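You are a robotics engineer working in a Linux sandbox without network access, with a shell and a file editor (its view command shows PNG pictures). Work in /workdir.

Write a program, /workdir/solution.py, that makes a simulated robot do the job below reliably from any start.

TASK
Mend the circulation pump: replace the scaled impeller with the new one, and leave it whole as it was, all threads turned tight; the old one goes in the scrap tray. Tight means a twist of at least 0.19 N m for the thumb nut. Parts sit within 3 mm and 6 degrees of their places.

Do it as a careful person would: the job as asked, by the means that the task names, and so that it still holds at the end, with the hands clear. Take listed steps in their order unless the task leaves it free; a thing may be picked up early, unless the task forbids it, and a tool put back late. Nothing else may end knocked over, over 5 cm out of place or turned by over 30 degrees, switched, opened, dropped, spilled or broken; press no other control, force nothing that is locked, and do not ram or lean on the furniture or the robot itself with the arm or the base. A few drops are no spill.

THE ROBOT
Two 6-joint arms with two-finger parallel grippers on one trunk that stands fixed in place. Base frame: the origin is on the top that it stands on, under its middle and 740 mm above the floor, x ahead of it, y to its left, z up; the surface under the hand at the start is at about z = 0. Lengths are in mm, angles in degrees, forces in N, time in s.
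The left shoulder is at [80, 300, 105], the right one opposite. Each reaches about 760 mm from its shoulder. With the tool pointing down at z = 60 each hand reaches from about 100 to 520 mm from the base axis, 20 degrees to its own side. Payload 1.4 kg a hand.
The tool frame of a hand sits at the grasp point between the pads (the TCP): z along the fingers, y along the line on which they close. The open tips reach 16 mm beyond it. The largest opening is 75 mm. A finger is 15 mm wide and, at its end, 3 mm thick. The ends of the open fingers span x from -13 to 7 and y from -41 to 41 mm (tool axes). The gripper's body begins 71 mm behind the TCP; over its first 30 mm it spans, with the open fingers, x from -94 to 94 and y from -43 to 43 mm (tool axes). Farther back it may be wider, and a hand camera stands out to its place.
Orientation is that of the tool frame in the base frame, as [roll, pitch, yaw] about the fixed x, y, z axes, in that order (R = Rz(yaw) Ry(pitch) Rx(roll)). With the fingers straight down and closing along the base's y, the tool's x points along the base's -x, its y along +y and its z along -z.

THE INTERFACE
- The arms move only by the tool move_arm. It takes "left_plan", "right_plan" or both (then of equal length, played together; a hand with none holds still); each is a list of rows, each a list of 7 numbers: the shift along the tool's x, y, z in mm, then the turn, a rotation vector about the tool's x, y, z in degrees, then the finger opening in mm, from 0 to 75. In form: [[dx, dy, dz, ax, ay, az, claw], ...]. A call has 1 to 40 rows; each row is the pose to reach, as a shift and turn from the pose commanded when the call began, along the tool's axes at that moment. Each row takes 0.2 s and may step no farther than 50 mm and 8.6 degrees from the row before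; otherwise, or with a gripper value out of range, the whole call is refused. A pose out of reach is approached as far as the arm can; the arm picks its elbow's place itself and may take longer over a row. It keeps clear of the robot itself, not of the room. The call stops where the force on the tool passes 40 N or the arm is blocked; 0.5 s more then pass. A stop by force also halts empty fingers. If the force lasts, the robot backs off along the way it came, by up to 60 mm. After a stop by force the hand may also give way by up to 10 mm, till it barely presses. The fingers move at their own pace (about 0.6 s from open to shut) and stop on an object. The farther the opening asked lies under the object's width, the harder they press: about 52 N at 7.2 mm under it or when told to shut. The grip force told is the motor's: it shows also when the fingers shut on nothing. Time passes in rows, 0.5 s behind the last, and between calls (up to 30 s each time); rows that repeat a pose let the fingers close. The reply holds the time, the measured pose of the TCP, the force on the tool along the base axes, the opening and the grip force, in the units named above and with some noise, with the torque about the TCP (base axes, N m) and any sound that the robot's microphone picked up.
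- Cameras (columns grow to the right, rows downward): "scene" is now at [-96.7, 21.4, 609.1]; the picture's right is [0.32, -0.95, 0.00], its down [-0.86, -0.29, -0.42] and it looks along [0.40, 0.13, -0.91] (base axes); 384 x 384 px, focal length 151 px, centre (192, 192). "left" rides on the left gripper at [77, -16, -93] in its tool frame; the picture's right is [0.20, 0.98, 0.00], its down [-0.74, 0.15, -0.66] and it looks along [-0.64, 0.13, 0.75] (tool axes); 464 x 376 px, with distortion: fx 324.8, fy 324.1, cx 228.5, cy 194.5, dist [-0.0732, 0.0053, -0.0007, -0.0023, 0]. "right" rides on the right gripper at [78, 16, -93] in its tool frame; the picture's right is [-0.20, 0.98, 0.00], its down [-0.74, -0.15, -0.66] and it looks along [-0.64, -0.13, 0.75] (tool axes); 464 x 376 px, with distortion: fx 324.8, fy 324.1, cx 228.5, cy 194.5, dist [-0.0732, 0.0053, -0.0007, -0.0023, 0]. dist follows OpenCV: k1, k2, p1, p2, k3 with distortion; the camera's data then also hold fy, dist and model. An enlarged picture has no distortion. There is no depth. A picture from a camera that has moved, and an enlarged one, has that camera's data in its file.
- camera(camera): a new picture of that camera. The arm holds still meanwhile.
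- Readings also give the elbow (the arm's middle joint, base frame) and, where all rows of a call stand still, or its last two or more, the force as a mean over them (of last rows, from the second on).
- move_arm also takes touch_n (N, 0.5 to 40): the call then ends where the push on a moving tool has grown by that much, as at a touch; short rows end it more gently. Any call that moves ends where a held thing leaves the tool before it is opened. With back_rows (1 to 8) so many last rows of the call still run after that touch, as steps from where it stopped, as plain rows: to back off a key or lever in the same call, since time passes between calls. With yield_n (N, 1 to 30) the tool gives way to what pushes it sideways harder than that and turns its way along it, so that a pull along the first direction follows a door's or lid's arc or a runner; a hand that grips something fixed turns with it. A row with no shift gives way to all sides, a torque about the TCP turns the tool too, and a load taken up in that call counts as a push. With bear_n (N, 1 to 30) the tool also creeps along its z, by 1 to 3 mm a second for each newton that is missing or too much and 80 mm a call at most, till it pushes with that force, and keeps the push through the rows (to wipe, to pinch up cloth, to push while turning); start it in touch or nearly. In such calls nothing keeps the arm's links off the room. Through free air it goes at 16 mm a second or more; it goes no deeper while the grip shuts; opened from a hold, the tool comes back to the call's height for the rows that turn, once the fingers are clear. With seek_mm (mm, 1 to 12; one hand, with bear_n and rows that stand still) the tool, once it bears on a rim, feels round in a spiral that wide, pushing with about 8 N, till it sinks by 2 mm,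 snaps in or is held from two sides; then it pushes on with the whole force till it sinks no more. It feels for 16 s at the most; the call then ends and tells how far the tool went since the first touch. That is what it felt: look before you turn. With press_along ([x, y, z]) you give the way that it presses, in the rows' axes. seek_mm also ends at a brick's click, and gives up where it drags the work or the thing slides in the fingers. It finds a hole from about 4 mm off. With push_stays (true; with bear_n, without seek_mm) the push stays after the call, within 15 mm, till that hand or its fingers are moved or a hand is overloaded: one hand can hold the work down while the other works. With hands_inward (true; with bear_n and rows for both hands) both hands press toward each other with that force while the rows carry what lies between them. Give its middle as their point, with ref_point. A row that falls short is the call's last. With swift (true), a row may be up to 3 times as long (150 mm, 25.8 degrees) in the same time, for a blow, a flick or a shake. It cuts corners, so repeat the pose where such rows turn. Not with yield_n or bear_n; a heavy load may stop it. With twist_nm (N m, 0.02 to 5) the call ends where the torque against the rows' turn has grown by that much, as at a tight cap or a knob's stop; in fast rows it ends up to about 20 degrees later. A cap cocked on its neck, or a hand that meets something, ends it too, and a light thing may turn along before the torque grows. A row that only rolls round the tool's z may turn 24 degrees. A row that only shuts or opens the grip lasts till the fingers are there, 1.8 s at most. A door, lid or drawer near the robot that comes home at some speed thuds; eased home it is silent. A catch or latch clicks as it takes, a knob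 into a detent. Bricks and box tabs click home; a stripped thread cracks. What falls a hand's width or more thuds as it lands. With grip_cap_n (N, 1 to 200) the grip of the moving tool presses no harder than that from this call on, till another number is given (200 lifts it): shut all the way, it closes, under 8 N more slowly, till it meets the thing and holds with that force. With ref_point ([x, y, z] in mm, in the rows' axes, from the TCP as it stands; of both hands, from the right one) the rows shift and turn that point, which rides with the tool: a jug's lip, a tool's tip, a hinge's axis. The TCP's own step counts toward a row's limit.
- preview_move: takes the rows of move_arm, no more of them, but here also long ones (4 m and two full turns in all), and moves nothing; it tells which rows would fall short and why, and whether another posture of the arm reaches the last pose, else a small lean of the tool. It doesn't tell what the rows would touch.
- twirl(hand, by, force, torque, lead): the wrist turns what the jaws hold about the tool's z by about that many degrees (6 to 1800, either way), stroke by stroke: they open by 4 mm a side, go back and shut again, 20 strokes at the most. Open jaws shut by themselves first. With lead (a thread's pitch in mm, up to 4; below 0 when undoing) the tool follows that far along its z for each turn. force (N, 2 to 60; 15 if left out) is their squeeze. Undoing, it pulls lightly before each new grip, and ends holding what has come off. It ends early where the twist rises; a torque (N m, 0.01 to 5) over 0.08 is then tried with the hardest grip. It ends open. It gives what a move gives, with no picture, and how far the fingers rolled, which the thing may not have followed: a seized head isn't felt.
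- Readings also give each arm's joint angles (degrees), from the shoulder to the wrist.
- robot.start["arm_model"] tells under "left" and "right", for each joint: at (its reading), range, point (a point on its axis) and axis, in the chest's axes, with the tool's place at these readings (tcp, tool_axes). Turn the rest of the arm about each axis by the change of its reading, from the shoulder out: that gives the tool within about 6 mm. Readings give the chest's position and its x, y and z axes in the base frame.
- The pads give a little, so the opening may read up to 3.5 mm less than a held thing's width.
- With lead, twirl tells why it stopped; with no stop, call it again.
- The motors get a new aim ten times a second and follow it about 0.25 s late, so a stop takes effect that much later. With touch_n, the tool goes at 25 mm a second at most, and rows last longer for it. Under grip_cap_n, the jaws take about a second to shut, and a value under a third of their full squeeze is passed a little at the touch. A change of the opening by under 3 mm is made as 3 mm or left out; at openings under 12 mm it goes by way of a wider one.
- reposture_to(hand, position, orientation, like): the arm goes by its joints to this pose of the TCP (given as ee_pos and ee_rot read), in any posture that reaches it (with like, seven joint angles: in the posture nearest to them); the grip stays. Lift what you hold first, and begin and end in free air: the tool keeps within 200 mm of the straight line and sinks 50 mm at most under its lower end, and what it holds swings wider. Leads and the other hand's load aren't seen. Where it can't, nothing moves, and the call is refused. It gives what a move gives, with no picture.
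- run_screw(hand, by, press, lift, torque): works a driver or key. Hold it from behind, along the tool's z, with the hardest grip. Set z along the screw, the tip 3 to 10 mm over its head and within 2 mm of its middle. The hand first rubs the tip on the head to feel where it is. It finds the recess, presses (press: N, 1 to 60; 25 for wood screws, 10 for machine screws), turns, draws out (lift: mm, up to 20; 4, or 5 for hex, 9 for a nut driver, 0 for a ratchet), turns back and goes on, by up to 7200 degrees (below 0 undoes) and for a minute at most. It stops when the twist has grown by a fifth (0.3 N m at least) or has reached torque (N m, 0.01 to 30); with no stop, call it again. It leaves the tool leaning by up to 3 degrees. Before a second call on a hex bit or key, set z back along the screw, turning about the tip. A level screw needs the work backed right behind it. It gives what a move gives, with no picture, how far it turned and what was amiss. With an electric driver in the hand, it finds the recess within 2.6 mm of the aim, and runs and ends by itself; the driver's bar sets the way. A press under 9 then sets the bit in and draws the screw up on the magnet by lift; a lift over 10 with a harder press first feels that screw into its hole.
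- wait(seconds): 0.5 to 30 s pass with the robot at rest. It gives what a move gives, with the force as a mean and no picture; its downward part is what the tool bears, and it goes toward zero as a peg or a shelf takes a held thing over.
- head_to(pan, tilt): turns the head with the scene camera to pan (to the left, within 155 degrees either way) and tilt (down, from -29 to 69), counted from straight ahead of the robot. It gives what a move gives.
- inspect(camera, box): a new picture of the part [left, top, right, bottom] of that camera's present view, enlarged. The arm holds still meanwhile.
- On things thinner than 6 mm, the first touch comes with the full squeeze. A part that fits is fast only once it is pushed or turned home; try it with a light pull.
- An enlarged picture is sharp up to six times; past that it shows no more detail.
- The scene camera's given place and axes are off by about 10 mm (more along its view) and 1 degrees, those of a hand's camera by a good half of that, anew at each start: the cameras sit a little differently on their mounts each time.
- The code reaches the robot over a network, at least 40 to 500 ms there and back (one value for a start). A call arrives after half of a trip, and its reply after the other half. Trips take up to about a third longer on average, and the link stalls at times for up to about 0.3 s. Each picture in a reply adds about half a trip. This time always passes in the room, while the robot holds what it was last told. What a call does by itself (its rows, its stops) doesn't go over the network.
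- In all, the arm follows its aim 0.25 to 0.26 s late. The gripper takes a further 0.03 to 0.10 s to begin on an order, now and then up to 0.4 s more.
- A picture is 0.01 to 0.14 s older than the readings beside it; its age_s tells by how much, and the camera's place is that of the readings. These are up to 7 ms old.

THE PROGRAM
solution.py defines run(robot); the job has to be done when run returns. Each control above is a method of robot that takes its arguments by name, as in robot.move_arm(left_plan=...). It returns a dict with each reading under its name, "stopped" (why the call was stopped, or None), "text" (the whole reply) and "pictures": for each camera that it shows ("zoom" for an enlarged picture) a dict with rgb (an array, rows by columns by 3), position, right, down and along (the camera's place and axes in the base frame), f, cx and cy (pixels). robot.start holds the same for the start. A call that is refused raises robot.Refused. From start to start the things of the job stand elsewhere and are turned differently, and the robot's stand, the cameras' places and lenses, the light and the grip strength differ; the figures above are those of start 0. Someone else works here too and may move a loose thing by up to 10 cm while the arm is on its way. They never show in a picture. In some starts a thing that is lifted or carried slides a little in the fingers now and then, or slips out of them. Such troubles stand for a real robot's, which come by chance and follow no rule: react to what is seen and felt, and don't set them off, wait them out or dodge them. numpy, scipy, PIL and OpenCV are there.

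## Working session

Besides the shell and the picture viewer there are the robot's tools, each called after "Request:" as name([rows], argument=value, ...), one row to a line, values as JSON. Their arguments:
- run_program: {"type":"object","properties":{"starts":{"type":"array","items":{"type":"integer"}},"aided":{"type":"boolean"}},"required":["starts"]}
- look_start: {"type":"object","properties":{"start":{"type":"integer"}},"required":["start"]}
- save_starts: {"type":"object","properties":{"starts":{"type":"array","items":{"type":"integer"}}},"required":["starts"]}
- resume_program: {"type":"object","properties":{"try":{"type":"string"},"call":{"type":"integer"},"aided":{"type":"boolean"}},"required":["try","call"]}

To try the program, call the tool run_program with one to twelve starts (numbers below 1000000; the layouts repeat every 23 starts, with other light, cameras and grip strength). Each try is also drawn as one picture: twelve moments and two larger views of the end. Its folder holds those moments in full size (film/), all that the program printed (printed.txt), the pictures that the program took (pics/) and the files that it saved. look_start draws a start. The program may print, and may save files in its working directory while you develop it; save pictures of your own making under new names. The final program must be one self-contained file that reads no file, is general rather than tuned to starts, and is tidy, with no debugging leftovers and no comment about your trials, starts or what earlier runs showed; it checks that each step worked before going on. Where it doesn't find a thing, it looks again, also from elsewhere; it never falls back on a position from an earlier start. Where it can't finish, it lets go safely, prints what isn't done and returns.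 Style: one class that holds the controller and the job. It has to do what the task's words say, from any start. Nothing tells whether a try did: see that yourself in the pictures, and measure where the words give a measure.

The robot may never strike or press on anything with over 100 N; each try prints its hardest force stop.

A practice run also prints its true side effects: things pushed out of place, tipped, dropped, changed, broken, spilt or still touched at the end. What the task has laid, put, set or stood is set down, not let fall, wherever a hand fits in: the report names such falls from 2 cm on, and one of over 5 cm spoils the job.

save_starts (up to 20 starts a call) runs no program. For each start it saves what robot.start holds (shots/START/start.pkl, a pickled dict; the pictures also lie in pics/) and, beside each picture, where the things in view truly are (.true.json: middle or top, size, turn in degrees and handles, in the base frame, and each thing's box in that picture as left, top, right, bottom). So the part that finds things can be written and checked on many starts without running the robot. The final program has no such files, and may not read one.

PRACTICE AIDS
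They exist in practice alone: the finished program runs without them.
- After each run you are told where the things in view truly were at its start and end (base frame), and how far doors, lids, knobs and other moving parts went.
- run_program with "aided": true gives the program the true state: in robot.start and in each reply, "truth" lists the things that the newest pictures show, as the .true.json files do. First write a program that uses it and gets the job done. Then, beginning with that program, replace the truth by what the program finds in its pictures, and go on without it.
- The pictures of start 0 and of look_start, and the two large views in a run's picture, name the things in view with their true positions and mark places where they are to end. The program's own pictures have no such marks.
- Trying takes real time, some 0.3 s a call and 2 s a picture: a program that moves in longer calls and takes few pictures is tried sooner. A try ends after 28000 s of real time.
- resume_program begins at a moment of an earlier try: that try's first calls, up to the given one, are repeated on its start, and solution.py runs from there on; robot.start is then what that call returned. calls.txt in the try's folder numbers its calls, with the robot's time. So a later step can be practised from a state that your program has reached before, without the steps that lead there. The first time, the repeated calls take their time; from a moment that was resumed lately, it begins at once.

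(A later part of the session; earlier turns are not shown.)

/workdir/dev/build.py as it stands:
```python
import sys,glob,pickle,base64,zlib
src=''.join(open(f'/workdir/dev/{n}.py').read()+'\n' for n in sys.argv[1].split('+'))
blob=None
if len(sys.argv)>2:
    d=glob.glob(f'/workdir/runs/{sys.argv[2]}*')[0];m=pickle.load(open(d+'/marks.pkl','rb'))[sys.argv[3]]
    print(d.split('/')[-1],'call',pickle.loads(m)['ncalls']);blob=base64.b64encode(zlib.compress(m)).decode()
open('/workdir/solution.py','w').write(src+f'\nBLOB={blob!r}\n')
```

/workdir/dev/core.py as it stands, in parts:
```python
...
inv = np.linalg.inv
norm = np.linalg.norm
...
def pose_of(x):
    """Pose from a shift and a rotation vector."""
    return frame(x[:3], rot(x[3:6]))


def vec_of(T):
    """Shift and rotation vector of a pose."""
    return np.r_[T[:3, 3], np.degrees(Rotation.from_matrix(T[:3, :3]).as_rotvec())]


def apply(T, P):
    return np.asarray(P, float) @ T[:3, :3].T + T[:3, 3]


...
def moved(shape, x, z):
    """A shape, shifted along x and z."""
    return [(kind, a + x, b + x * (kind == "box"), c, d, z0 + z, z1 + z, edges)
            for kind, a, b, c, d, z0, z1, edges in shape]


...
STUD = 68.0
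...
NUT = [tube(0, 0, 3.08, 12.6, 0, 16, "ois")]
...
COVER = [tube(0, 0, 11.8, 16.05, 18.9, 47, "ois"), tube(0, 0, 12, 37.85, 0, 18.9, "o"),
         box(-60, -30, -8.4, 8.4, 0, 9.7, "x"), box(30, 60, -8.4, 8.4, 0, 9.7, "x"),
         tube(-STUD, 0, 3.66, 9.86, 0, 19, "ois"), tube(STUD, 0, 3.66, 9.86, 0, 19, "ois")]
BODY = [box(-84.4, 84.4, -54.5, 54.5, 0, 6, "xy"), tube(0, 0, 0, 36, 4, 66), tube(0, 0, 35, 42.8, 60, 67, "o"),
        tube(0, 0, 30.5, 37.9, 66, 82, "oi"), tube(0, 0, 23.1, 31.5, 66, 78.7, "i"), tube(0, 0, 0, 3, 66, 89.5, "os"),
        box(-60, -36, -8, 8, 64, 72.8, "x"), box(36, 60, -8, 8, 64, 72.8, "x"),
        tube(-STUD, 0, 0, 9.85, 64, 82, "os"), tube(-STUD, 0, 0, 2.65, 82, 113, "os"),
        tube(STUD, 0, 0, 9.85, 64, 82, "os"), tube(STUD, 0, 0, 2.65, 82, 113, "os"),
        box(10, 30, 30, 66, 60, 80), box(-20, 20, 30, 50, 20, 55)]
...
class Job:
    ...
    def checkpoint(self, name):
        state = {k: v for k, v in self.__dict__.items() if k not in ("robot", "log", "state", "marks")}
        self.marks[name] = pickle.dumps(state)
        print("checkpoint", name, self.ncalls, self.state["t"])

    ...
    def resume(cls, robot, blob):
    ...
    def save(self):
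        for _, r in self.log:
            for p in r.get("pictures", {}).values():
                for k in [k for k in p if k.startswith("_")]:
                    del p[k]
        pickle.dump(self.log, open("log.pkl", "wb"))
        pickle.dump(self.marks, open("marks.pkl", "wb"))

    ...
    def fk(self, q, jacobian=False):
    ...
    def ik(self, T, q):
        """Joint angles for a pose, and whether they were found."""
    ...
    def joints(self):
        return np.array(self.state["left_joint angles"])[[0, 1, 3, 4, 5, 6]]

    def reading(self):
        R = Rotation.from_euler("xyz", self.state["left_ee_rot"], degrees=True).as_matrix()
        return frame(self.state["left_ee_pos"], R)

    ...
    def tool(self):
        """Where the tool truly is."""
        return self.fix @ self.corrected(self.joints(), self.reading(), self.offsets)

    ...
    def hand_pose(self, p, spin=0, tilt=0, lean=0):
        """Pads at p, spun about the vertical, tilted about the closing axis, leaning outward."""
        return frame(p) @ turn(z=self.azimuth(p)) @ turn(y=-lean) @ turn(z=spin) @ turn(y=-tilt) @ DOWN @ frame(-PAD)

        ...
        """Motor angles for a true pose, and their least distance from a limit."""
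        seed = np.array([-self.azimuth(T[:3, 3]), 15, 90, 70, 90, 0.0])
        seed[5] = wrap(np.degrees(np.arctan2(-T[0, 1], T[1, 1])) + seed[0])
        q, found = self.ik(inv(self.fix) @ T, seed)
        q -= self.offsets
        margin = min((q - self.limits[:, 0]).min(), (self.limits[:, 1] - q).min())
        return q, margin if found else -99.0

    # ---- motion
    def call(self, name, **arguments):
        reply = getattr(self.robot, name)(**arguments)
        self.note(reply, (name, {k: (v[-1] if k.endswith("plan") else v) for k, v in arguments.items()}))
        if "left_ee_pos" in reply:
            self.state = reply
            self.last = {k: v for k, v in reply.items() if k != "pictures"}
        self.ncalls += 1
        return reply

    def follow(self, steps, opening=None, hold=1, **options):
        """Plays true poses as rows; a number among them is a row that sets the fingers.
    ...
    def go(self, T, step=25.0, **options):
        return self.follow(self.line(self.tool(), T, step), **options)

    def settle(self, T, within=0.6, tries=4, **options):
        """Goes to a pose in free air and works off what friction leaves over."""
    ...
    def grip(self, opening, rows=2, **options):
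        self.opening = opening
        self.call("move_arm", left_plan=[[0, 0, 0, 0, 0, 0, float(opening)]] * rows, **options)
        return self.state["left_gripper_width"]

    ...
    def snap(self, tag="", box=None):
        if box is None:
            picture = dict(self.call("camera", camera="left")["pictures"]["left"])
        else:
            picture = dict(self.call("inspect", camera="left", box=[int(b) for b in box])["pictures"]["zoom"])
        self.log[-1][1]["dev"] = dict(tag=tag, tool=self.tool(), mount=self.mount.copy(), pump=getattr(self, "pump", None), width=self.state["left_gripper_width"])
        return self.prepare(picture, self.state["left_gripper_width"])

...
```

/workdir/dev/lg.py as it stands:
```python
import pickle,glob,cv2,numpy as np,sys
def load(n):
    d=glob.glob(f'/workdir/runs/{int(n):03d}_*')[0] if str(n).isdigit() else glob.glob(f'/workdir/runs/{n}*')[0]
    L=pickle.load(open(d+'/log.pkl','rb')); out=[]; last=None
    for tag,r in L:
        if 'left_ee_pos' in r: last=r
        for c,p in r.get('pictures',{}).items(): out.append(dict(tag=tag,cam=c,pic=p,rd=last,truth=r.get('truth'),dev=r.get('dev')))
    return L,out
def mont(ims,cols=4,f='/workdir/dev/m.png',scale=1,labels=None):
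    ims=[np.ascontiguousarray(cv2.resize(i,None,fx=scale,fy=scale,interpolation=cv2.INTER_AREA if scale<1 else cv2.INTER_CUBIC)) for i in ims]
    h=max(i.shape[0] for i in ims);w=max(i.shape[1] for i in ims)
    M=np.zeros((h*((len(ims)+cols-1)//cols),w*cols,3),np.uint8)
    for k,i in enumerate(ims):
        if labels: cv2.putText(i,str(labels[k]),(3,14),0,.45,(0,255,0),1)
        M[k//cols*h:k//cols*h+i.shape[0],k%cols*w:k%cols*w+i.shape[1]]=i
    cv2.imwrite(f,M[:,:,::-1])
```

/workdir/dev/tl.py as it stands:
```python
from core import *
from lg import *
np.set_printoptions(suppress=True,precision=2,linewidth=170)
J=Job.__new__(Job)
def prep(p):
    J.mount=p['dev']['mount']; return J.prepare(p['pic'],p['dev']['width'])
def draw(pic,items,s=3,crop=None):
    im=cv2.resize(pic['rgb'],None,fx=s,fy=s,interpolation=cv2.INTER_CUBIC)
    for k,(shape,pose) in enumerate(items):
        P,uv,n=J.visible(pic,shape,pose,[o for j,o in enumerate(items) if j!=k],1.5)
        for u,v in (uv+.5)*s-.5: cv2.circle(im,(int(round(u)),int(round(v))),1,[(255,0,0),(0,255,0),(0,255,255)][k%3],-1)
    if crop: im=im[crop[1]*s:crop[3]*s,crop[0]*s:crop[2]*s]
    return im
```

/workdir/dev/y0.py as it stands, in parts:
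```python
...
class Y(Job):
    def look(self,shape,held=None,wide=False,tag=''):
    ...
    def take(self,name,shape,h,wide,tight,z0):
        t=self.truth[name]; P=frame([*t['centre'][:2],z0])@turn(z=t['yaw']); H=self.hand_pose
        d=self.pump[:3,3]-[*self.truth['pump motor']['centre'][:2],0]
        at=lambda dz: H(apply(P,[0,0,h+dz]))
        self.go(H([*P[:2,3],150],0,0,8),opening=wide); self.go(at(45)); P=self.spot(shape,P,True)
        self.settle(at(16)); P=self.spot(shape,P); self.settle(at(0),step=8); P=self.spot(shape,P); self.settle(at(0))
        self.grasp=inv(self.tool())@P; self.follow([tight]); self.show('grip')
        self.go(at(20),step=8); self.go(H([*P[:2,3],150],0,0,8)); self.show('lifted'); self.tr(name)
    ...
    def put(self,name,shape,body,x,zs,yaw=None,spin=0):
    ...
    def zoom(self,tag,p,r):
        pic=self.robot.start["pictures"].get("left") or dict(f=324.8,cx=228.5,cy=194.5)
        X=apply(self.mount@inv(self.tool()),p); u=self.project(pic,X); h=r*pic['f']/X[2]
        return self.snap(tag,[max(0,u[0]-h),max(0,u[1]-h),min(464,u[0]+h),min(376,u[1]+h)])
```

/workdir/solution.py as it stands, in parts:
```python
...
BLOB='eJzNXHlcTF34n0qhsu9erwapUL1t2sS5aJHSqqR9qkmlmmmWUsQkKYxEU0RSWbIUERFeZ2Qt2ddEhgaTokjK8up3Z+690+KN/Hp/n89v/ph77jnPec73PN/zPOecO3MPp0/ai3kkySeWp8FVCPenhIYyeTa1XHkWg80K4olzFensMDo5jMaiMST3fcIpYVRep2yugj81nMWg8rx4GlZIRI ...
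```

```bash
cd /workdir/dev
cat > kfit.py <<'E'
from tl import *
import sys
def job(n):
    L,P=load(n); st=pickle.load(open('../shots/9/start.pkl','rb'))
    class R: start=st
    return Job(R),L
rows=[]
for n in sys.argv[1:]:
  j,L=job(n); prev=None; C=None
  for tag,r in L:
    if tag=='start' or tag[0]!='move_arm': continue
    j.state=r; T=j.reading(); q=j.ik(T,j.joints())[0]
    if C is None or r['stopped']: C=T; prev=None
    else: C=C@pose_of(np.array(tag[1]['left_plan'][:6]))
    qc=j.ik(C,q)[0]; Jm=j.fk(q,True)[1]
    W=np.r_[r.get('left_mean force',r['left_force']),r['left_moment']]
    tau=np.degrees(Jm[:3]).T@W[:3]/1000+Jm[3:].T@W[3:]
    cur=(np.radians(q-qc),tau,q,W)
    if prev is not None and norm(q-prev[2])<12: rows.append(np.r_[cur[0]-prev[0],cur[1]-prev[1]])
    prev=cur
    if n=='11': print(np.degrees(cur[0]),tau,W)
A=np.array(rows)
for i in range(6):
    k=A[:,i]@A[:,6+i]/(A[:,i]@A[:,i]); print(i,k,np.std(A[:,6+i]),np.std(A[:,6+i]-k*A[:,i]))
E
python3 kfit.py 10 11
```

```text
[0. 0. 0. 0. 0. 0.] [ 0.25 -0.16 -0.22 -0.04 -0.14  0.04] [-0.3  -0.9   0.7   0.02  0.02  0.  ]
[-0.08 -0.23  0.31 -0.24  0.04 -0.2 ] [-0.15  0.   -0.27 -0.21  0.1  -0.03] [ 1.2  -0.3   0.2   0.04  0.03 -0.01]
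[-0.29 -0.33  0.36 -0.27 -0.12 -0.34] [ 0.03 -0.06 -0.07 -0.02 -0.01 -0.01] [ 0.   -0.1   0.2   0.   -0.01 -0.01]
[-0.14 -0.14  0.43 -0.37  0.01  0.1 ] [-0.12  0.04  0.49  0.41  0.08 -0.03] [-1.    1.5  -0.2   0.    0.   -0.01]
[-0.09 -0.07  0.45 -0.41  0.05  0.31] [-0.2  -0.16  0.21  0.34  0.14 -0.03] [-0.5   1.4   0.6   0.02 -0.01  0.  ]
[-0.35 -0.04  0.48 -0.46  0.01  0.14] [ 0.15  0.3   0.65  0.33 -0.05 -0.04] [-1.4   0.8  -1.2   0.   -0.01 -0.05]
[-0.33  0.12  0.45 -0.42  0.    0.09] [-0.12  0.12  0.31  0.18  0.05  0.01] [-0.4   0.8  -0.5  -0.01  0.    0.03]
[-0.28  0.27  0.43 -0.43  0.    0.18] [-0.05  0.03  0.18  0.1   0.05 -0.03] [-0.3   0.6  -0.3  -0.02 -0.04 -0.02]
[-0.24  0.45  0.31 -0.27 -0.    0.17] [-0.16 -0.04  0.28  0.31  0.09 -0.03] [-0.5   1.2   0.2   0.01  0.02  0.  ]
[-0.29  0.4   0.24 -0.28  0.01  0.2 ] [ 0.27  0.02 -0.11 -0.13 -0.2   0.07] [-0.3  -1.1  -0.1  -0.03  0.02  0.02]
[-0.4   0.36  0.3  -0.29 -0.1  -0.11] [-0.05  0.03 -0.03 -0.03  0.02  0.  ] [ 0.24 -0.04 -0.01  0.01  0.02  0.01]
[-0.44  0.36 -0.36  0.37 -0.09 -0.05] [-0.01 -0.64 -1.08 -0.38 -0.01 -0.01] [ 1.7  -1.44  2.7   0.03  0.06 -0.01]
[-0.27  0.04 -0.66  0.69  0.02  0.02] [-0.11 -0.92 -1.   -0.04  0.04 -0.04] [ 1.06 -0.35  3.77  0.03  0.08 -0.02]
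[-0.22 -0.22 -1.02  1.11  0.03 -0.03] [-0.24 -1.79 -2.25 -0.43  0.13 -0.02] [ 2.81 -1.44  7.11  0.05  0.06  0.01]
[-0.16 -0.43 -1.41  1.51  0.04  0.03] [-0.22 -2.39 -2.87 -0.47  0.11 -0.05] [ 3.16 -1.74  9.36  0.04  0.07 -0.02]
[-0.17 -0.59 -1.67  1.83  0.04  0.02] [-0.19 -2.52 -2.94 -0.37  0.11 -0.06] [ 3.03 -1.72 10.03  0.09  0.1  -0.03]
[-0.24 -0.94 -1.84  2.05  0.06  0.05] [-0.06 -2.74 -2.88 -0.2   0.03 -0.03] [ 1.94 -1.36 10.52  0.03  0.04 -0.02]
[-0.27 -0.82 -0.46  0.54  0.06  0.02] [-0.03 -0.76 -0.12  0.54 -0.02  0.04] [-1.51  1.31  2.73 -0.03 -0.01  0.04]
[-0.26 -0.71 -0.2   0.18  0.06  0.03] [-0.02 -0.39 -0.21  0.22  0.    0.01] [-0.28  0.3   1.71  0.04  0.05  0.01]
[-0.29 -0.36  0.69 -0.66  0.04 -0.  ] [-0.01  0.28  0.68  0.37  0.   -0.05] [-1.2   1.3  -1.2  -0.03  0.   -0.04]
[ 0.15  0.57 -0.12 -0.18 -0.02  0.1 ] [-0.04 -0.03 -0.2  -0.19  0.    0.01] [ 0.6  -0.3   0.   -0.03 -0.02 -0.01]
[-0.39  0.3   0.13 -0.24 -0.14  0.43] [ 0.01  0.71  1.48  0.69 -0.18  0.17] [-2.6   2.1  -3.   -0.02 -0.04  0.04]
[ 0.21  0.25  0.16 -0.26 -0.06  0.09] [ 0.03 -0.04 -0.82 -0.68  0.04 -0.03] [ 2.3  -2.1   0.5   0.07  0.01 -0.03]
[ 0.22  0.12 -0.2   0.13 -0.05  0.1 ] [ 0.   -0.44 -0.41  0.07 -0.02  0.  ] [ 0.2  -0.2   1.9   0.04  0.06  0.  ]
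[ 0.29 -0.14  0.07 -0.17 -0.05  0.14] [ 0.23 -0.55 -0.93 -0.34 -0.11  0.02] [ 0.9  -1.8   2.2   0.04  0.02 -0.02]
[ 0.13 -0.3   0.09 -0.19 -0.46  0.14] [ 0.5  -0.16  0.3   0.37 -0.2   0.05] [-2.4  -0.1   0.4   0.02 -0.1  -0.02]
[-0.03 -0.52  0.2  -0.3  -0.82  0.02] [ 0.14 -0.47 -0.54 -0.13 -0.08  0.08] [ 0.   -0.9   1.6   0.   -0.05  0.05]
[ 0.04 -0.63  0.2  -0.3  -0.93  0.22] [ 0.06 -0.32  0.01  0.26 -0.07 -0.  ] [-0.9   0.6   1.1  -0.05  0.   -0.01]
[-0.08 -0.44 -0.12 -0.1  -1.27 -0.02] [ 0.11 -0.5  -0.35  0.1  -0.08  0.01] [-0.4  -0.1   1.8  -0.03  0.   -0.01]
[-0.17 -0.46 -0.29 -0.01 -1.67  0.01] [ 0.49 -0.74 -0.45  0.22 -0.33  0.09] [-1.6  -0.9   2.7  -0.04  0.01  0.01]
[-0.13 -0.58 -0.35 -0.04 -1.87  0.13] [ 0.4  -1.23 -1.16  0.03 -0.34  0.03] [-0.4  -1.4   4.7  -0.07  0.09 -0.03]
[ 0.   -0.72 -0.35 -0.15 -1.93  0.34] [ 0.42 -1.23 -1.35 -0.14 -0.31  0.02] [ 0.1  -1.9   4.7  -0.04  0.07 -0.04]
[-0.   -0.94 -0.22 -0.27 -2.08  0.41] [ 0.18 -0.71 -0.29  0.32 -0.18  0.08] [-1.4   0.2   2.5  -0.07 -0.01  0.05]
[ 0.16 -0.87 -0.3  -0.23 -1.48  0.37] [ 0.46 -0.77 -0.51  0.25 -0.28 -0.01] [-1.22 -0.74  3.06 -0.01  0.07 -0.07]
[-0.01 -0.77  0.24 -0.76 -1.49  0.31] [ 0.24 -0.22  0.44  0.58 -0.19  0.01] [-2.29  1.01  0.75 -0.06  0.02 -0.02]
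[ 0.05 -0.15  0.24 -0.78 -1.42  0.37] [ 0.12  0.1   0.65  0.51 -0.17  0.03] [-1.98  1.14 -0.39 -0.08  0.05  0.01]
[ 0.04  0.19  0.52 -1.   -1.44  0.36] [ 0.1   0.74  1.28  0.45 -0.12  0.  ] [-2.22  1.56 -3.07 -0.1  -0.02 -0.01]
[-0.03  0.26  1.1  -1.55 -1.44  0.29] [ 0.18  1.54  2.05  0.45 -0.21  0.05] [-2.85  1.63 -6.08 -0.12  0.    0.02]
[ 0.04  0.6   1.39 -1.88 -1.46  0.26] [ 0.07  1.61  1.96  0.32 -0.11  0.01] [-2.17  1.64 -6.31 -0.1  -0.01  0.  ]
[ 0.1   0.41  0.53 -0.88 -0.55  0.32] [ 0.06  0.45  0.48  0.02 -0.07 -0.04] [-0.41  0.3  -1.78 -0.06  0.02 -0.05]
0 -1.1596224781171105 0.2132745376207319 0.2132597097802429
1 32.58176946661572 0.36954893217180546 0.34840892310260085
2 50.10732298826461 0.6503860282941103 0.5944599599104566
3 -6.377696896294948 0.38813267096452075 0.38664741650507223
4 -0.586680654350038 0.11903403844863969 0.11902283252421318
5 1.1037255794889438 0.049520917928305604 0.0494315808815759
```

```bash
cd /workdir/dev; cat > e7.py <<'E'
def run(robot):
    j=Y.resume(robot,BLOB)
    try:
        n=lambda z,s=0: j.hand_pose(apply(j.pump,[0,0,z]),s)
        def rep(t):
            j.snap(t); print(t,j.state['t'],vec_of(inv(n(90))@j.tool()),j.state.get('left_mean force'),j.state['left_force'],j.state['left_moment'],j.truth['new impeller']['centre'],j.truth['new impeller']['tilt'],j.truth['pump motor']['centre'])
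            print('    ',[l for l in j.state['text'].split('\n') if not l.startswith(('left_','right_','chest','head','t:'))])
        j.look(BODY); j.settle(n(101),step=8); j.look(BODY); j.settle(n(101)); rep('at'); j.follow([8]); rep('grip')
        for f in (8,12,16,20,24,28):
            j.grip(8,10,bear_n=f); rep('bear %d'%f)
        j.command=j.reading()
        j.follow([30]); rep('open')
        for s in(0,60,-60):
            j.go(n(105,s)); j.look(BODY); j.zoom('seated',apply(j.pump,[0,0,82]),30)
        j.go(n(105)); j.settle(n(90),step=8); j.look(BODY); j.settle(n(90)); j.follow([8]); rep('grip')
        for z in (94,98,102,106,110,114,118,122,126): j.follow([n(z)],hold=3); rep('up %d'%z)
    finally: j.save()
E
python3 build.py core+y0+e7 010 imp
```

```text
010_start9 call 233
```

Request:
resume_program(try="010_start9", call=233, aided=true)

```text
start 9: the program ran to its end; ended at 548 s after 68 calls; force stops 0; side effects: cp impeller is still touched; picture: runs/012_start9/film.png
truly, at the start (base frame, mm): pump motor middle [280.0, 113.0, 57.0], turned -101.0 degrees; new impeller middle [280.0, 316.0, 18.0], turned -91.0 degrees; pump cover middle [276.0, 114.0, 105.0], turned -101.0 degrees; thumb nut middle [288.0, 181.0, 109.0], turned -101.0 degrees; thumb nut middle [263.0, 47.0, 109.0], turned -101.0 degrees; scrap top [399.0, -205.0, 4.0], turned -95.0 degrees; parts tray middle [371.0, 374.0, 6.0], turned -91.0 degrees; scrap tray middle [399.0, -205.0, 13.0], turned -95.0 degrees; leaflet middle [635.0, 50.0, 133.0], turned -90.0 degrees
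truly, at the end (base frame, mm): pump motor middle [281.0, 113.0, 57.0], turned -101.0 degrees; new impeller middle [276.0, 114.0, 102.0], turned -146.0 degrees; pump cover middle [402.0, 381.0, 27.0], turned -45.0 degrees; scaled impeller middle [231.0, -20.0, 14.0], turned -123.0 degrees; scrap top [399.0, -205.0, 4.0], turned -95.0 degrees; scrap tray middle [399.0, -205.0, 13.0], turned -95.0 degrees; parts tray middle [371.0, 374.0, 6.0], turned -91.0 degrees; leaflet middle [635.0, 50.0, 133.0], turned -90.0 degrees
0.22  0.18] 0.65 [0.03 0.03 0.06 0.05 0.06 0.05]
  pump  [-1.27  0.63  0.55  0.27 -0.18 -0.16] 0.62 [0.04 0.03 0.07 0.05 0.08 0.05]
  pump  [ 0.27  0.39  0.01  0.28 -0.06  0.09] 0.63 [0.03 0.03 0.05 0.05 0.04 0.04]
grip 527.3 [-8.43  0.11  6.68  0.01 -1.79 -0.36] [-2.98, 2.3, 0.67] [-3.0, 2.1, 0.4] [-0.01, 0.02, 0.0] [276.0, 114.0, 82.0] 0 [281.0, 113.0, 57.0]
     ["left joints allow a turn about the tool's z of: [120.0, -120.0]"]
up 94 529.6 [-8.44  0.38  6.58  0.01 -1.79 -0.46] [-2.86, 2.27, -2.11] [-3.0, 2.0, -0.5] [-0.09, -0.07, 0.0] [276.0, 114.0, 82.0] 0 [281.0, 113.0, 57.0]
     ["left joints allow a turn about the tool's z of: [120.0, -120.0]"]
up 98 531.8 [-8.34  0.66  6.28  0.02 -1.69 -0.46] [-4.05, 3.39, -6.45] [-4.5, 3.5, -4.8] [-0.09, -0.13, 0.0] [276.0, 114.0, 82.0] 0 [281.0, 113.0, 57.0]
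     ["left joints allow a turn about the tool's z of: [120.0, -120.0]"]
up 102 534.1 [-8.45  0.12  6.14 -0.07 -1.39 -0.36] [-4.85, 4.71, -8.87] [-3.9, 4.2, -6.6] [-0.11, -0.11, 0.01] [276.0, 114.0, 82.0] 0 [281.0, 113.0, 57.0]
     ["left joints allow a turn about the tool's z of: [120.0, -120.0]"]
up 106 536.3 [-8.12  0.48  5.51 -0.07 -1.39 -0.46] [-6.38, 4.97, -11.09] [-5.7, 4.7, -10.0] [-0.11, -0.13, 0.03] [276.0, 114.0, 83.0] 0 [281.0, 113.0, 57.0]
     ["left joints allow a turn about the tool's z of: [120.0, -120.0]"]
up 110 538.5 [-8.3  -0.14  3.28 -0.05 -0.99 -0.36] [-4.82, 4.56, -11.87] [-4.0, 3.9, -11.7] [-0.13, -0.13, 0.0] [276.0, 114.0, 85.0] 1 [281.0, 113.0, 57.0]
     ["left joints allow a turn about the tool's z of: [120.0, -120.0]"]
up 114 540.7 [-8.25 -0.21  0.97 -0.05 -0.99 -0.36] [-4.76, 4.31, -11.73] [-4.5, 4.0, -10.8] [-0.13, -0.12, -0.04] [276.0, 114.0, 87.0] 1 [281.0, 113.0, 57.0]
     ["left joints allow a turn about the tool's z of: [120.0, -120.0]"]
up 118 542.9 [-8.36  0.65 -3.35 -0.05 -0.89 -0.46] [-4.97, 5.01, -12.39] [-6.2, 4.7, -12.1] [-0.08, -0.13, 0.04] [276.0, 114.0, 91.0] 1 [281.0, 113.0, 57.0]
     ["left joints allow a turn about the tool's z of: [120.0, -120.0]"]
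up 122 545.2 [-8.53  0.64 -7.35 -0.04 -0.79 -0.46] [-4.65, 3.94, -12.07] [-3.5, 3.5, -11.5] [-0.09, -0.08, 0.02] [276.0, 114.0, 95.0] 1 [281.0, 113.0, 57.0]
     ["left joints allow a turn about the tool's z of: [120.0, -120.0]"]
up 126 547.5 [ -8.86   0.21 -14.08  -0.03  -0.59  -0.36] [-3.01, 2.98, -7.9] [-1.2, 2.1, -5.3] [-0.05, -0.04, 0.03] [276.0, 114.0, 102.0] 1 [281.0, 113.0, 57.0]
     ["left joints allow a turn about the tool's z of: [120.0, -120.0]"]
```

```bash
cd /workdir/dev; head -24 ../runs/012_start9/printed.txt | cut -c1-420
```

```text
  pump  [ 0.19 -0.27  0.11  0.01  0.08  0.06] 0.62 [0.04 0.04 0.07 0.06 0.05 0.04]
  pump  [ 0.78 -0.   -0.17 -0.01 -0.   -0.05] 0.66 [0.03 0.03 0.06 0.05 0.05 0.04]
at 470.1 [ -0.38   0.3  -10.19   0.14   0.16  -0.1 ] None [1.9, -0.9, 2.0] [0.02, -0.01, 0.02] [275.0, 115.0, 93.0] 2 [281.0, 113.0, 57.0]
     ["left joints allow a turn about the tool's z of: [120.0, -120.0]"]
grip 472.1 [ 0.51  0.84 -9.77  0.03  0.17 -0.3 ] [0.91, -0.14, 0.44] [1.9, -2.1, 0.8] [0.02, 0.02, -0.03] [276.0, 115.0, 93.0] 2 [281.0, 113.0, 57.0]
     ["left joints allow a turn about the tool's z of: [120.0, -120.0]"]
bear 8 475.6 [ 0.45 -0.01 -9.05 -0.01 -0.64 -0.2 ] [2.28, -1.69, 7.62] [1.5, -0.7, 8.5] [0.07, 0.06, 0.01] [276.0, 115.0, 93.0] 3 [281.0, 113.0, 57.0]
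     ["left joints allow a turn about the tool's z of: [120.0, -120.0]"]
bear 12 479.0 [ 0.6  -0.33 -4.48  0.07 -1.14 -0.2 ] [1.73, -1.73, 11.76] [1.9, -1.3, 11.6] [0.09, 0.05, -0.03] [275.0, 114.0, 89.0] 4 [281.0, 113.0, 57.0]
     ["left joints allow a turn about the tool's z of: [120.0, -120.0]"]
bear 16 482.4 [ 0.67 -0.13 -3.25  0.03 -1.94 -0.19] [2.29, -1.74, 16.04] [1.5, -1.8, 15.0] [0.16, 0.18, 0.01] [275.0, 114.0, 88.0] 4 [281.0, 113.0, 57.0]
     ["left joints allow a turn about the tool's z of: [120.0, -120.0]"]
bear 20 485.9 [-0.28  0.09  3.71  0.11 -2.34 -0.29] [0.72, -0.71, 18.8] [0.7, -0.6, 19.9] [0.07, 0.03, 0.02] [276.0, 114.0, 82.0] 0 [281.0, 113.0, 57.0]
     ["left joints allow a turn about the tool's z of: [120.0, -120.0]"]
bear 24 489.2 [ 0.1   0.05  4.66  0.09 -2.74 -0.29] [0.92, -1.15, 23.8] [1.3, -1.1, 24.0] [0.11, 0.1, 0.03] [276.0, 114.0, 82.0] 0 [281.0, 113.0, 57.0]
     ["left joints allow a turn about the tool's z of: [120.0, -120.0]"]
bear 28 492.7 [ 1.23 -0.02  6.48  0.08 -2.84 -0.29] [-0.11, -0.26, 27.15] [-0.8, 0.4, 28.1] [0.13, 0.04, 0.01] [276.0, 114.0, 82.0] 0 [281.0, 113.0, 57.0]
     ["left joints allow a turn about the tool's z of: [120.0, -120.0]"]
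open 495.4 [-0.02 -0.09  1.97  0.05 -3.44 -0.29] [-0.15, 0.1, -0.19] [0.2, 0.5, -0.6] [-0.01, 0.01, 0.0] [276.0, 114.0, 82.0] 0 [281.0, 113.0, 57.0]
     ["left hand out of reach, approached as far as the arm can: row 1 (row 1: the arm can't take that pose from this posture; short by 0.0 mm and 3.0 degrees)", "left joints allow a turn about the tool's z of: [120.0, -120.0]"]
  pump  [-0.31  0.49 -1.24  0.09  0.11 -0.02] 0.62 [0.03 0.03 0.05 0.06 0.04 0.04]
  pump  [ 1.45 -0.61 -0.15 -0.43  0.22  0.18] 0.65 [0.03 0.03 0.06 0.05 0.06 0.05]
  pump  [-1.27  0.63  0.55  0.27 -0.18 -0.16] 0.62 [0.04 0.03 0.07 0.05 0.08 0.05]
  pump  [ 0.27  0.39  0.01  0.28 -0.06  0.09] 0.63 [0.03 0.03 0.05 0.05 0.04 0.04]
```

```bash
cd /workdir/dev; python3 -c "
from tl import *
L,P=load(12)
for tag,r in L:
    if tag=='start' or tag[0]!='move_arm': continue
    print(np.array(tag[1]['left_plan']),{k:v for k,v in tag[1].items() if k!='left_plan'},r['left_ee_pos'],r['left_ee_rot'],r['left_force'],r['left_joint angles'],[k[:200] for k in r if len(k)>40 and 'allow' not in k])
" | cut -c1-400
```

```text
[ 1.58 -0.34 28.14  0.05  0.01 -0.   36.  ] {} [274.2, 109.1, 114.2] [179.8, 2.6, 140.6] [-1.0, -1.2, 1.1] [41.5, 10.5, 0.0, 95.2, 71.8, 90.3, 2.1] []
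[ 0.83 -0.63  1.73  0.04  0.31 -0.08 36.  ] {} [273.1, 110.0, 111.0] [179.8, 2.3, 140.6] [0.4, 0.5, 0.6] [41.6, 10.5, 0.0, 95.9, 71.4, 90.3, 2.2] []
[-0.05 -0.6  -0.15  0.04  0.13 -0.08 36.  ] {} [272.6, 109.5, 111.0] [179.8, 2.2, 140.7] [0.4, 1.0, 0.8] [41.7, 10.5, 0.0, 95.9, 71.4, 90.3, 2.4] []
[-0.36 -0.71  0.19  0.01  0.01  0.03 36.  ] {} [272.2, 109.3, 111.0] [179.8, 2.2, 140.8] [-0.9, 2.7, -1.1] [41.7, 10.6, 0.0, 95.9, 71.4, 90.3, 2.5] []
[-0.41 -0.35 -0.03  0.05  0.08  0.06 36.  ] {} [273.1, 107.3, 111.1] [179.9, 2.0, 140.7] [0.2, 0.9, -0.2] [41.8, 11.1, 0.0, 95.3, 71.6, 90.2, 2.5] []
[ 0.79  0.19  0.04 -0.02 -0.04  0.   36.  ] {} [273.5, 107.8, 111.1] [180.0, 2.0, 140.8] [-0.9, -0.1, 0.0] [41.7, 11.1, 0.0, 95.3, 71.6, 90.1, 2.5] []
[ 0.78 -0.19  0.04 -0.08 -0.04  0.06 36.  ] {} [272.7, 108.4, 110.3] [-180.0, 1.9, 140.8] [1.2, -1.5, 0.8] [41.7, 11.1, 0.0, 95.5, 71.6, 90.1, 2.5] []
[ 0.19 -0.15 -0.43 -0.08 -0.1   0.06 36.  ] {} [272.8, 108.4, 110.2] [-180.0, 1.9, 140.8] [1.9, -0.9, 2.0] [41.7, 11.1, 0.0, 95.5, 71.6, 90.1, 2.5] []
[ 0.  0.  0.  0.  0. -0.  8.] {} [272.5, 109.4, 109.8] [179.9, 1.9, 141.0] [1.9, -2.1, 0.8] [41.7, 10.8, 0.0, 95.9, 71.4, 90.2, 2.6] []
[0. 0. 0. 0. 0. 0. 8.] {'bear_n': 8} [272.0, 108.7, 109.2] [179.9, 2.7, 140.9] [1.5, -0.7, 8.5] [41.8, 10.1, 0.0, 96.8, 70.5, 90.2, 2.6] []
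[0. 0. 0. 0. 0. 0. 8.] {'bear_n': 12} [271.7, 108.5, 104.7] [-180.0, 3.2, 140.9] [1.9, -1.3, 11.6] [41.8, 9.7, 0.0, 98.2, 68.9, 90.2, 2.7] []
[0. 0. 0. 0. 0. 0. 8.] {'bear_n': 16} [271.8, 108.7, 103.6] [180.0, 4.0, 140.9] [1.5, -1.8, 15.0] [41.8, 8.9, 0.0, 99.3, 67.8, 90.2, 2.7] []
[0. 0. 0. 0. 0. 0. 8.] {'bear_n': 20} [272.7, 108.2, 96.7] [-179.9, 4.4, 141.0] [0.7, -0.6, 19.9] [41.7, 8.9, 0.0, 100.8, 65.9, 90.1, 2.7] []
[0. 0. 0. 0. 0. 0. 8.] {'bear_n': 24} [272.4, 108.4, 95.8] [-179.9, 4.8, 141.0] [1.3, -1.1, 24.0] [41.7, 8.5, 0.0, 101.4, 65.3, 90.1, 2.7] []
[0. 0. 0. 0. 0. 0. 8.] {'bear_n': 28} [271.5, 109.1, 94.0] [-179.9, 4.9, 141.0] [-0.8, 0.4, 28.1] [41.8, 8.2, 0.0, 102.2, 64.7, 90.2, 2.7] []
[-0. -0. -0.  0. -0.  0. 30.] {} [272.4, 108.2, 98.6] [-179.9, 5.5, 141.0] [0.2, 0.5, -0.6] [41.7, 7.8, 0.0, 101.5, 65.1, 90.2, 2.7] ['left hand out of reach, approached as far as the arm can']
[ -1.35   0.08 -16.39  -0.21   3.43   0.3   30.  ] {} [273.8, 107.8, 91.4] [-180.0, 4.5, 141.0] [-0.4, -0.5, 16.3] [41.6, 9.2, 0.0, 101.7, 64.7, 90.2, 2.7] []
[ -2.34   1.6    0.79  -0.36  -0.2  -59.96  30.  ] {} [280.3, 107.6, 92.4] [-176.4, 3.4, -160.5] [1.2, 2.4, 18.2] [34.5, 5.5, 0.0, 105.9, 63.7, 90.6, 53.8] []
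[  2.86   1.7   -0.17   0.61   0.53 119.8   30.  ] {} [268.7, 108.3, 92.3] [178.0, 2.4, 83.0] [-2.4, -1.4, 17.4] [48.9, 6.1, 0.0, 105.3, 65.5, 89.6, -48.0] []
[ -0.04   1.09   0.08  -0.36  -0.17 -59.79  30.  ] {} [267.6, 113.9, 91.0] [179.4, 2.4, 138.2] [0.2, 1.6, 16.3] [42.2, 9.3, 0.0, 101.9, 66.4, 90.6, 0.4] []
[ 0.46 -0.05 14.99 -0.   -0.    0.   30.  ] {} [267.5, 114.0, 90.3] [179.8, 3.0, 138.6] [0.4, 0.0, 26.1] [41.9, 8.8, 0.0, 102.6, 65.6, 90.2, 0.5] []
[-4.8  -0.01 -5.35 -0.04  0.65 -1.23 30.  ] {} [268.0, 113.7, 90.3] [179.8, 1.5, 139.9] [-2.0, 1.1, 20.1] [41.7, 10.3, 0.0, 101.0, 67.2, 90.3, 1.6] []
[-4.24 -0.24 -5.43 -0.05 -0.26 -0.45 30.  ] {} [268.5, 113.4, 90.5] [179.8, 0.7, 140.7] [-3.2, 1.7, 16.0] [41.7, 11.1, 0.0, 100.1, 68.1, 90.3, 2.4] []
[-3.77 -0.4  -5.33 -0.06 -0.74  0.03 30.  ] {} [268.8, 113.4, 90.7] [179.7, 0.0, 140.9] [-3.3, 3.3, 12.0] [41.6, 11.8, 0.0, 99.4, 68.8, 90.3, 2.5] []
[-3.53 -0.52 -5.22 -0.01 -1.16  0.15 30.  ] {} [268.5, 112.6, 91.2] [179.6, -0.3, 141.2] [-2.7, 3.3, 9.6] [41.7, 12.1, 0.0, 98.9, 69.3, 90.4, 2.9] []
[-0.43 -0.08 -0.03 -0.08 -0.28 -0.09 30.  ] {} [268.6, 112.7, 91.2] [179.6, -0.3, 141.3] [-1.9, 1.8, 11.9] [41.7, 12.1, 0.0, 98.9, 69.3, 90.4, 3.0] []
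[-3.56 -0.19 -4.94 -0.01 -1.51  0.33 30.  ] {} [268.1, 112.0, 91.5] [179.6, 0.2, 141.1] [-2.9, 2.9, 7.9] [41.9, 11.7, 0.0, 99.3, 68.9, 90.4, 3.0] []
[-3.58  0.33 -4.75  0.   -1.21  0.21 30.  ] {} [268.7, 112.4, 91.6] [179.5, 0.4, 141.4] [-2.0, 1.2, 6.2] [41.7, 11.5, 0.0, 99.4, 68.7, 90.5, 3.1] []
[-3.52 -0.09 -4.68  0.07 -1.09  0.39 30.  ] {} [271.1, 109.9, 92.0] [179.6, 1.4, 141.2] [-1.4, 1.9, 4.0] [41.8, 11.3, 0.0, 99.4, 67.9, 90.5, 3.0] []
[-1.59  0.1  -4.39  0.04 -0.49  0.28 30.  ] {} [277.3, 104.8, 92.6] [179.7, 3.3, 141.2] [-1.6, 1.8, 1.7] [41.7, 11.3, 0.0, 99.0, 66.4, 90.5, 2.9] []
[ 0.  0. -0.  0.  0. -0.  8.] {} [279.7, 102.6, 93.0] [179.8, 4.0, 141.1] [-3.0, 2.1, 0.4] [41.8, 11.3, 0.0, 98.8, 65.9, 90.4, 2.9] []
[-0.12  0.01 -4.    0.   -0.   -0.    8.  ] {} [279.9, 102.8, 93.1] [179.8, 4.0, 141.2] [-3.0, 2.0, -0.5] [41.7, 11.3, 0.0, 98.8, 65.9, 90.4, 2.9] []
[-0.12  0.01 -4.    0.   -0.   -0.    8.  ] {} [280.0, 103.1, 93.4] [179.8, 3.9, 141.2] [-4.5, 3.5, -4.8] [41.7, 11.3, 0.0, 98.8, 66.0, 90.4, 2.9] []
[-0.12  0.01 -4.    0.   -0.   -0.    8.  ] {} [279.7, 102.6, 93.5] [179.7, 3.6, 141.1] [-3.9, 4.2, -6.6] [41.8, 11.6, 0.0, 98.4, 66.3, 90.4, 2.9] []
[-0.12  0.01 -4.    0.   -0.   -0.    8.  ] {} [279.7, 103.1, 94.1] [179.7, 3.6, 141.2] [-5.7, 4.7, -10.0] [41.7, 11.7, 0.0, 98.2, 66.6, 90.4, 2.9] []
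[-0.12  0.01 -4.    0.   -0.   -0.    8.  ] {} [279.4, 102.5, 96.3] [179.7, 3.2, 141.1] [-4.0, 3.9, -11.7] [41.8, 11.9, 0.0, 97.4, 67.4, 90.4, 2.9] []
[-0.12  0.01 -4.    0.   -0.   -0.    8.  ] {} [279.3, 102.5, 98.6] [179.7, 3.2, 141.1] [-4.5, 4.0, -10.8] [41.8, 11.9, 0.0, 96.9, 68.0, 90.4, 2.9] []
[-0.12  0.01 -4.    0.   -0.   -0.    8.  ] {} [279.9, 103.1, 102.9] [179.7, 3.1, 141.2] [-6.2, 4.7, -12.1] [41.7, 12.0, 0.0, 95.9, 69.0, 90.4, 2.9] []
[-0.12  0.01 -4.    0.   -0.   -0.    8.  ] {} [280.0, 103.0, 106.9] [179.7, 3.0, 141.2] [-3.5, 3.5, -11.5] [41.7, 12.0, 0.0, 95.0, 70.0, 90.4, 2.8] []
[-0.12  0.01 -4.    0.   -0.   -0.    8.  ] {} [279.9, 102.5, 113.6] [179.7, 2.8, 141.1] [-1.2, 2.1, -5.3] [41.8, 12.2, 0.0, 93.3, 71.8, 90.4, 2.8] []
```

```bash
cd /workdir/dev
python3 - <<'E'
s=open('core.py').read()
s=s.replace('''    # ---- motion
''','''    def loaded(self, T, push):
        """The pose to aim at so that the soft arm stands at T while it pushes down with that force."""
        q = self.ik(inv(self.fix) @ T, self.joints() + self.offsets)[0]
        levers = np.degrees(self.fk(q, True)[1][2]) / 1000
        return self.fix @ self.fk(q - np.degrees(levers * push / STIFFNESS))

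    # ---- motion
''')
s=s.replace("RAY = ","STIFFNESS = np.array([95.0, 95.0, 95.0, 11.0, 11.0, 11.0])\nRAY = ")
open('core.py','w').write(s)
E
cat > e8.py <<'E'
def run(robot):
    j=Y.resume(robot,BLOB)
    try:
        body=BODY+moved(COVER,0,82)
        j.take('nut0',NUT,9.5,44,20,4); g=j.grasp.copy(); print('grasp',vec_of(g))
        j.put('nut0',NUT,body,STUD,[135,119,115,112,109,107,105],None,110); print('grasp',vec_of(j.grasp))
        j.zoom('nut',apply(j.pump,[STUD,0,115]),25)
        j.checkpoint('placed')
        n=lambda z,s=0: j.hand_pose(apply(j.pump,[STUD,0,z]),s)
        def rep(t,pic=True):
            if pic: j.snap(t)
            k=min(('nut0','nut1'),key=lambda k:-j.truth[k]['centre'][2]); r=j.state
            print(t,r['t'],(inv(j.pump)@j.tool())[:3,3],j.joints()[5],r['left_force'],r['left_moment'],r['left_gripper_width'],r['left_gripper_force'],j.truth[k]['centre'],j.truth[k]['yaw'],j.truth[k]['tilt'],j.truth['pump motor']['yaw'],[k for k in r if len(k)>25 and 'allow' not in k],r.get('sound'))
        z=116.5
        for k in range(9):
            st=[] if k==0 else [n(z,s) for s in np.linspace(-115,115,11)[1:]]+[n(z,115),22.5]
            st+=[n(z-.64*i/10,115-23*i) for i in range(1,11)]; z-=.64
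            j.follow(st,swift=True,hold=1); rep('stroke %d'%k)
            j.follow([36],hold=0)
        j.follow([n(z,s) for s in np.linspace(-115,115,11)[1:]],swift=True)
        j.checkpoint('down')
        j.follow([12]); rep('grip')
        for s in range(109,-115,-6):
            j.follow([n(z,s)],hold=1); rep('s %d'%s)
            if abs(j.state['left_moment'][2])>1.5: break
    finally: j.save()
E
python3 build.py core+y0+e8 009 nuts
```

```text
009_start9 call 81
```

Request:
resume_program(try="009_start9", call=81, aided=true)

```text
start 9: the program ran to its end; ended at 433 s after 159 calls; force stops 0; side effects: none; picture: runs/013_start9/film.png
truly, at the start (base frame, mm): pump motor middle [280.0, 113.0, 57.0], turned -101.0 degrees; new impeller middle [280.0, 316.0, 18.0], turned -91.0 degrees; pump cover middle [276.0, 114.0, 105.0], turned -101.0 degrees; thumb nut middle [288.0, 181.0, 109.0], turned -101.0 degrees; thumb nut middle [263.0, 47.0, 109.0], turned -101.0 degrees; scrap top [399.0, -205.0, 4.0], turned -95.0 degrees; parts tray middle [371.0, 374.0, 6.0], turned -91.0 degrees; scrap tray middle [399.0, -205.0, 13.0], turned -95.0 degrees; leaflet middle [635.0, 50.0, 133.0], turned -90.0 degrees
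truly, at the end (base frame, mm): pump motor middle [281.0, 113.0, 57.0], turned -101.0 degrees; new impeller middle [280.0, 316.0, 18.0], turned -91.0 degrees; guide ring middle [276.0, 114.0, 88.0], turned -101.0 degrees; pump cover middle [276.0, 114.0, 105.0], turned -101.0 degrees; scrap top [399.0, -205.0, 4.0], turned -95.0 degrees; scrap tray middle [399.0, -205.0, 13.0], turned -95.0 degrees; parts tray middle [371.0, 374.0, 6.0], turned -91.0 degrees; leaflet middle [635.0, 50.0, 133.0], turned -90.0 degrees
0 0 -101.0 [] None
s -5 398.5 [ 66.74  -0.1  121.68] -1.7 [-0.2, -0.4, 0.8] [0.04, 0.01, 0.03] 11.6 0.1 [346.0, 318.0, 12.0] 166.0 0 -101.0 [] None
s -11 400.3 [ 68.14  -1.   121.27] -6.7 [3.6, -2.4, 2.0] [0.02, 0.02, 0.02] 11.6 0.1 [346.0, 318.0, 12.0] 166.0 0 -101.0 [] None
s -17 402.2 [ 67.1   -0.84 120.19] -12.1 [-3.3, 4.0, -1.6] [-0.01, -0.03, 0.03] 11.6 0.0 [346.0, 318.0, 12.0] 166.0 0 -101.0 [] None
s -23 404.0 [ 67.71   0.24 119.92] -17.4 [2.0, -3.2, 0.5] [0.04, 0.0, 0.01] 11.6 0.0 [346.0, 318.0, 12.0] 166.0 0 -101.0 [] None
s -29 405.8 [ 68.93   1.06 119.95] -22.7 [0.8, -1.3, -0.1] [-0.02, -0.02, 0.05] 11.6 0.1 [346.0, 318.0, 12.0] 166.0 0 -101.0 [] None
s -35 407.8 [ 67.92   1.25 120.  ] -28.3 [0.3, -1.8, 1.0] [-0.01, 0.04, 0.02] 11.6 0.1 [346.0, 318.0, 12.0] 166.0 0 -101.0 [] None
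s -41 409.7 [ 68.87   0.64 120.21] -33.3 [1.2, -2.8, 0.4] [0.02, 0.03, 0.03] 11.6 0.1 [346.0, 318.0, 12.0] 166.0 0 -101.0 [] None
s -47 411.6 [ 68.54   1.62 120.29] -38.9 [1.5, -1.5, 0.4] [0.0, 0.01, 0.02] 11.6 0.1 [346.0, 318.0, 12.0] 166.0 0 -101.0 [] None
s -53 413.5 [ 67.68   1.04 120.97] -44.4 [2.6, -4.9, 1.5] [0.05, -0.02, 0.05] 11.6 0.1 [346.0, 318.0, 12.0] 166.0 0 -101.0 [] None
s -59 415.4 [ 69.06   2.47 121.05] -50.0 [0.5, -1.3, 0.7] [0.01, 0.0, 0.01] 11.6 0.1 [346.0, 318.0, 12.0] 166.0 0 -101.0 [] None
s -65 417.2 [ 68.03   1.18 120.3 ] -55.6 [0.8, -1.3, 0.1] [0.04, 0.02, -0.05] 11.6 0.0 [346.0, 318.0, 12.0] 166.0 0 -101.0 [] None
s -71 419.1 [ 67.64   0.24 119.86] -61.1 [-1.2, 1.0, -0.1] [-0.03, 0.01, 0.07] 11.6 0.0 [346.0, 318.0, 12.0] 166.0 0 -101.0 [] None
s -77 421.1 [ 67.47   1.35 119.33] -67.0 [1.7, -1.7, 0.1] [0.01, 0.0, 0.06] 11.6 0.0 [346.0, 318.0, 12.0] 166.0 0 -101.0 [] None
s -83 423.0 [ 67.47   0.44 119.96] -72.4 [1.0, -1.8, 0.5] [0.03, 0.06, 0.04] 11.6 0.1 [346.0, 318.0, 12.0] 166.0 0 -101.0 [] None
s -89 424.9 [ 68.27   1.68 120.  ] -78.1 [0.5, -1.8, -0.8] [0.0, -0.04, 0.0] 11.6 0.0 [346.0, 318.0, 12.0] 166.0 0 -101.0 [] None
s -95 426.7 [ 68.14   0.81 120.61] -84.2 [2.0, -2.2, 0.2] [0.02, 0.0, 0.02] 11.6 0.1 [346.0, 318.0, 12.0] 166.0 0 -101.0 [] None
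s -101 428.5 [ 69.09   1.72 121.04] -90.2 [1.8, -2.1, 1.6] [0.01, -0.04, 0.03] 11.6 0.0 [346.0, 318.0, 12.0] 166.0 0 -101.0 [] None
s -107 430.3 [ 68.24   0.81 120.96] -96.5 [1.8, -1.8, 1.0] [0.03, 0.02, -0.02] 11.6 0.1 [346.0, 318.0, 12.0] 166.0 0 -101.0 [] None
s -113 432.2 [ 68.85   0.72 120.78] -102.6 [-0.4, 0.7, -0.6] [0.04, 0.02, 0.02] 11.6 0.0 [346.0, 318.0, 12.0] 166.0 0 -101.0 [] None
```

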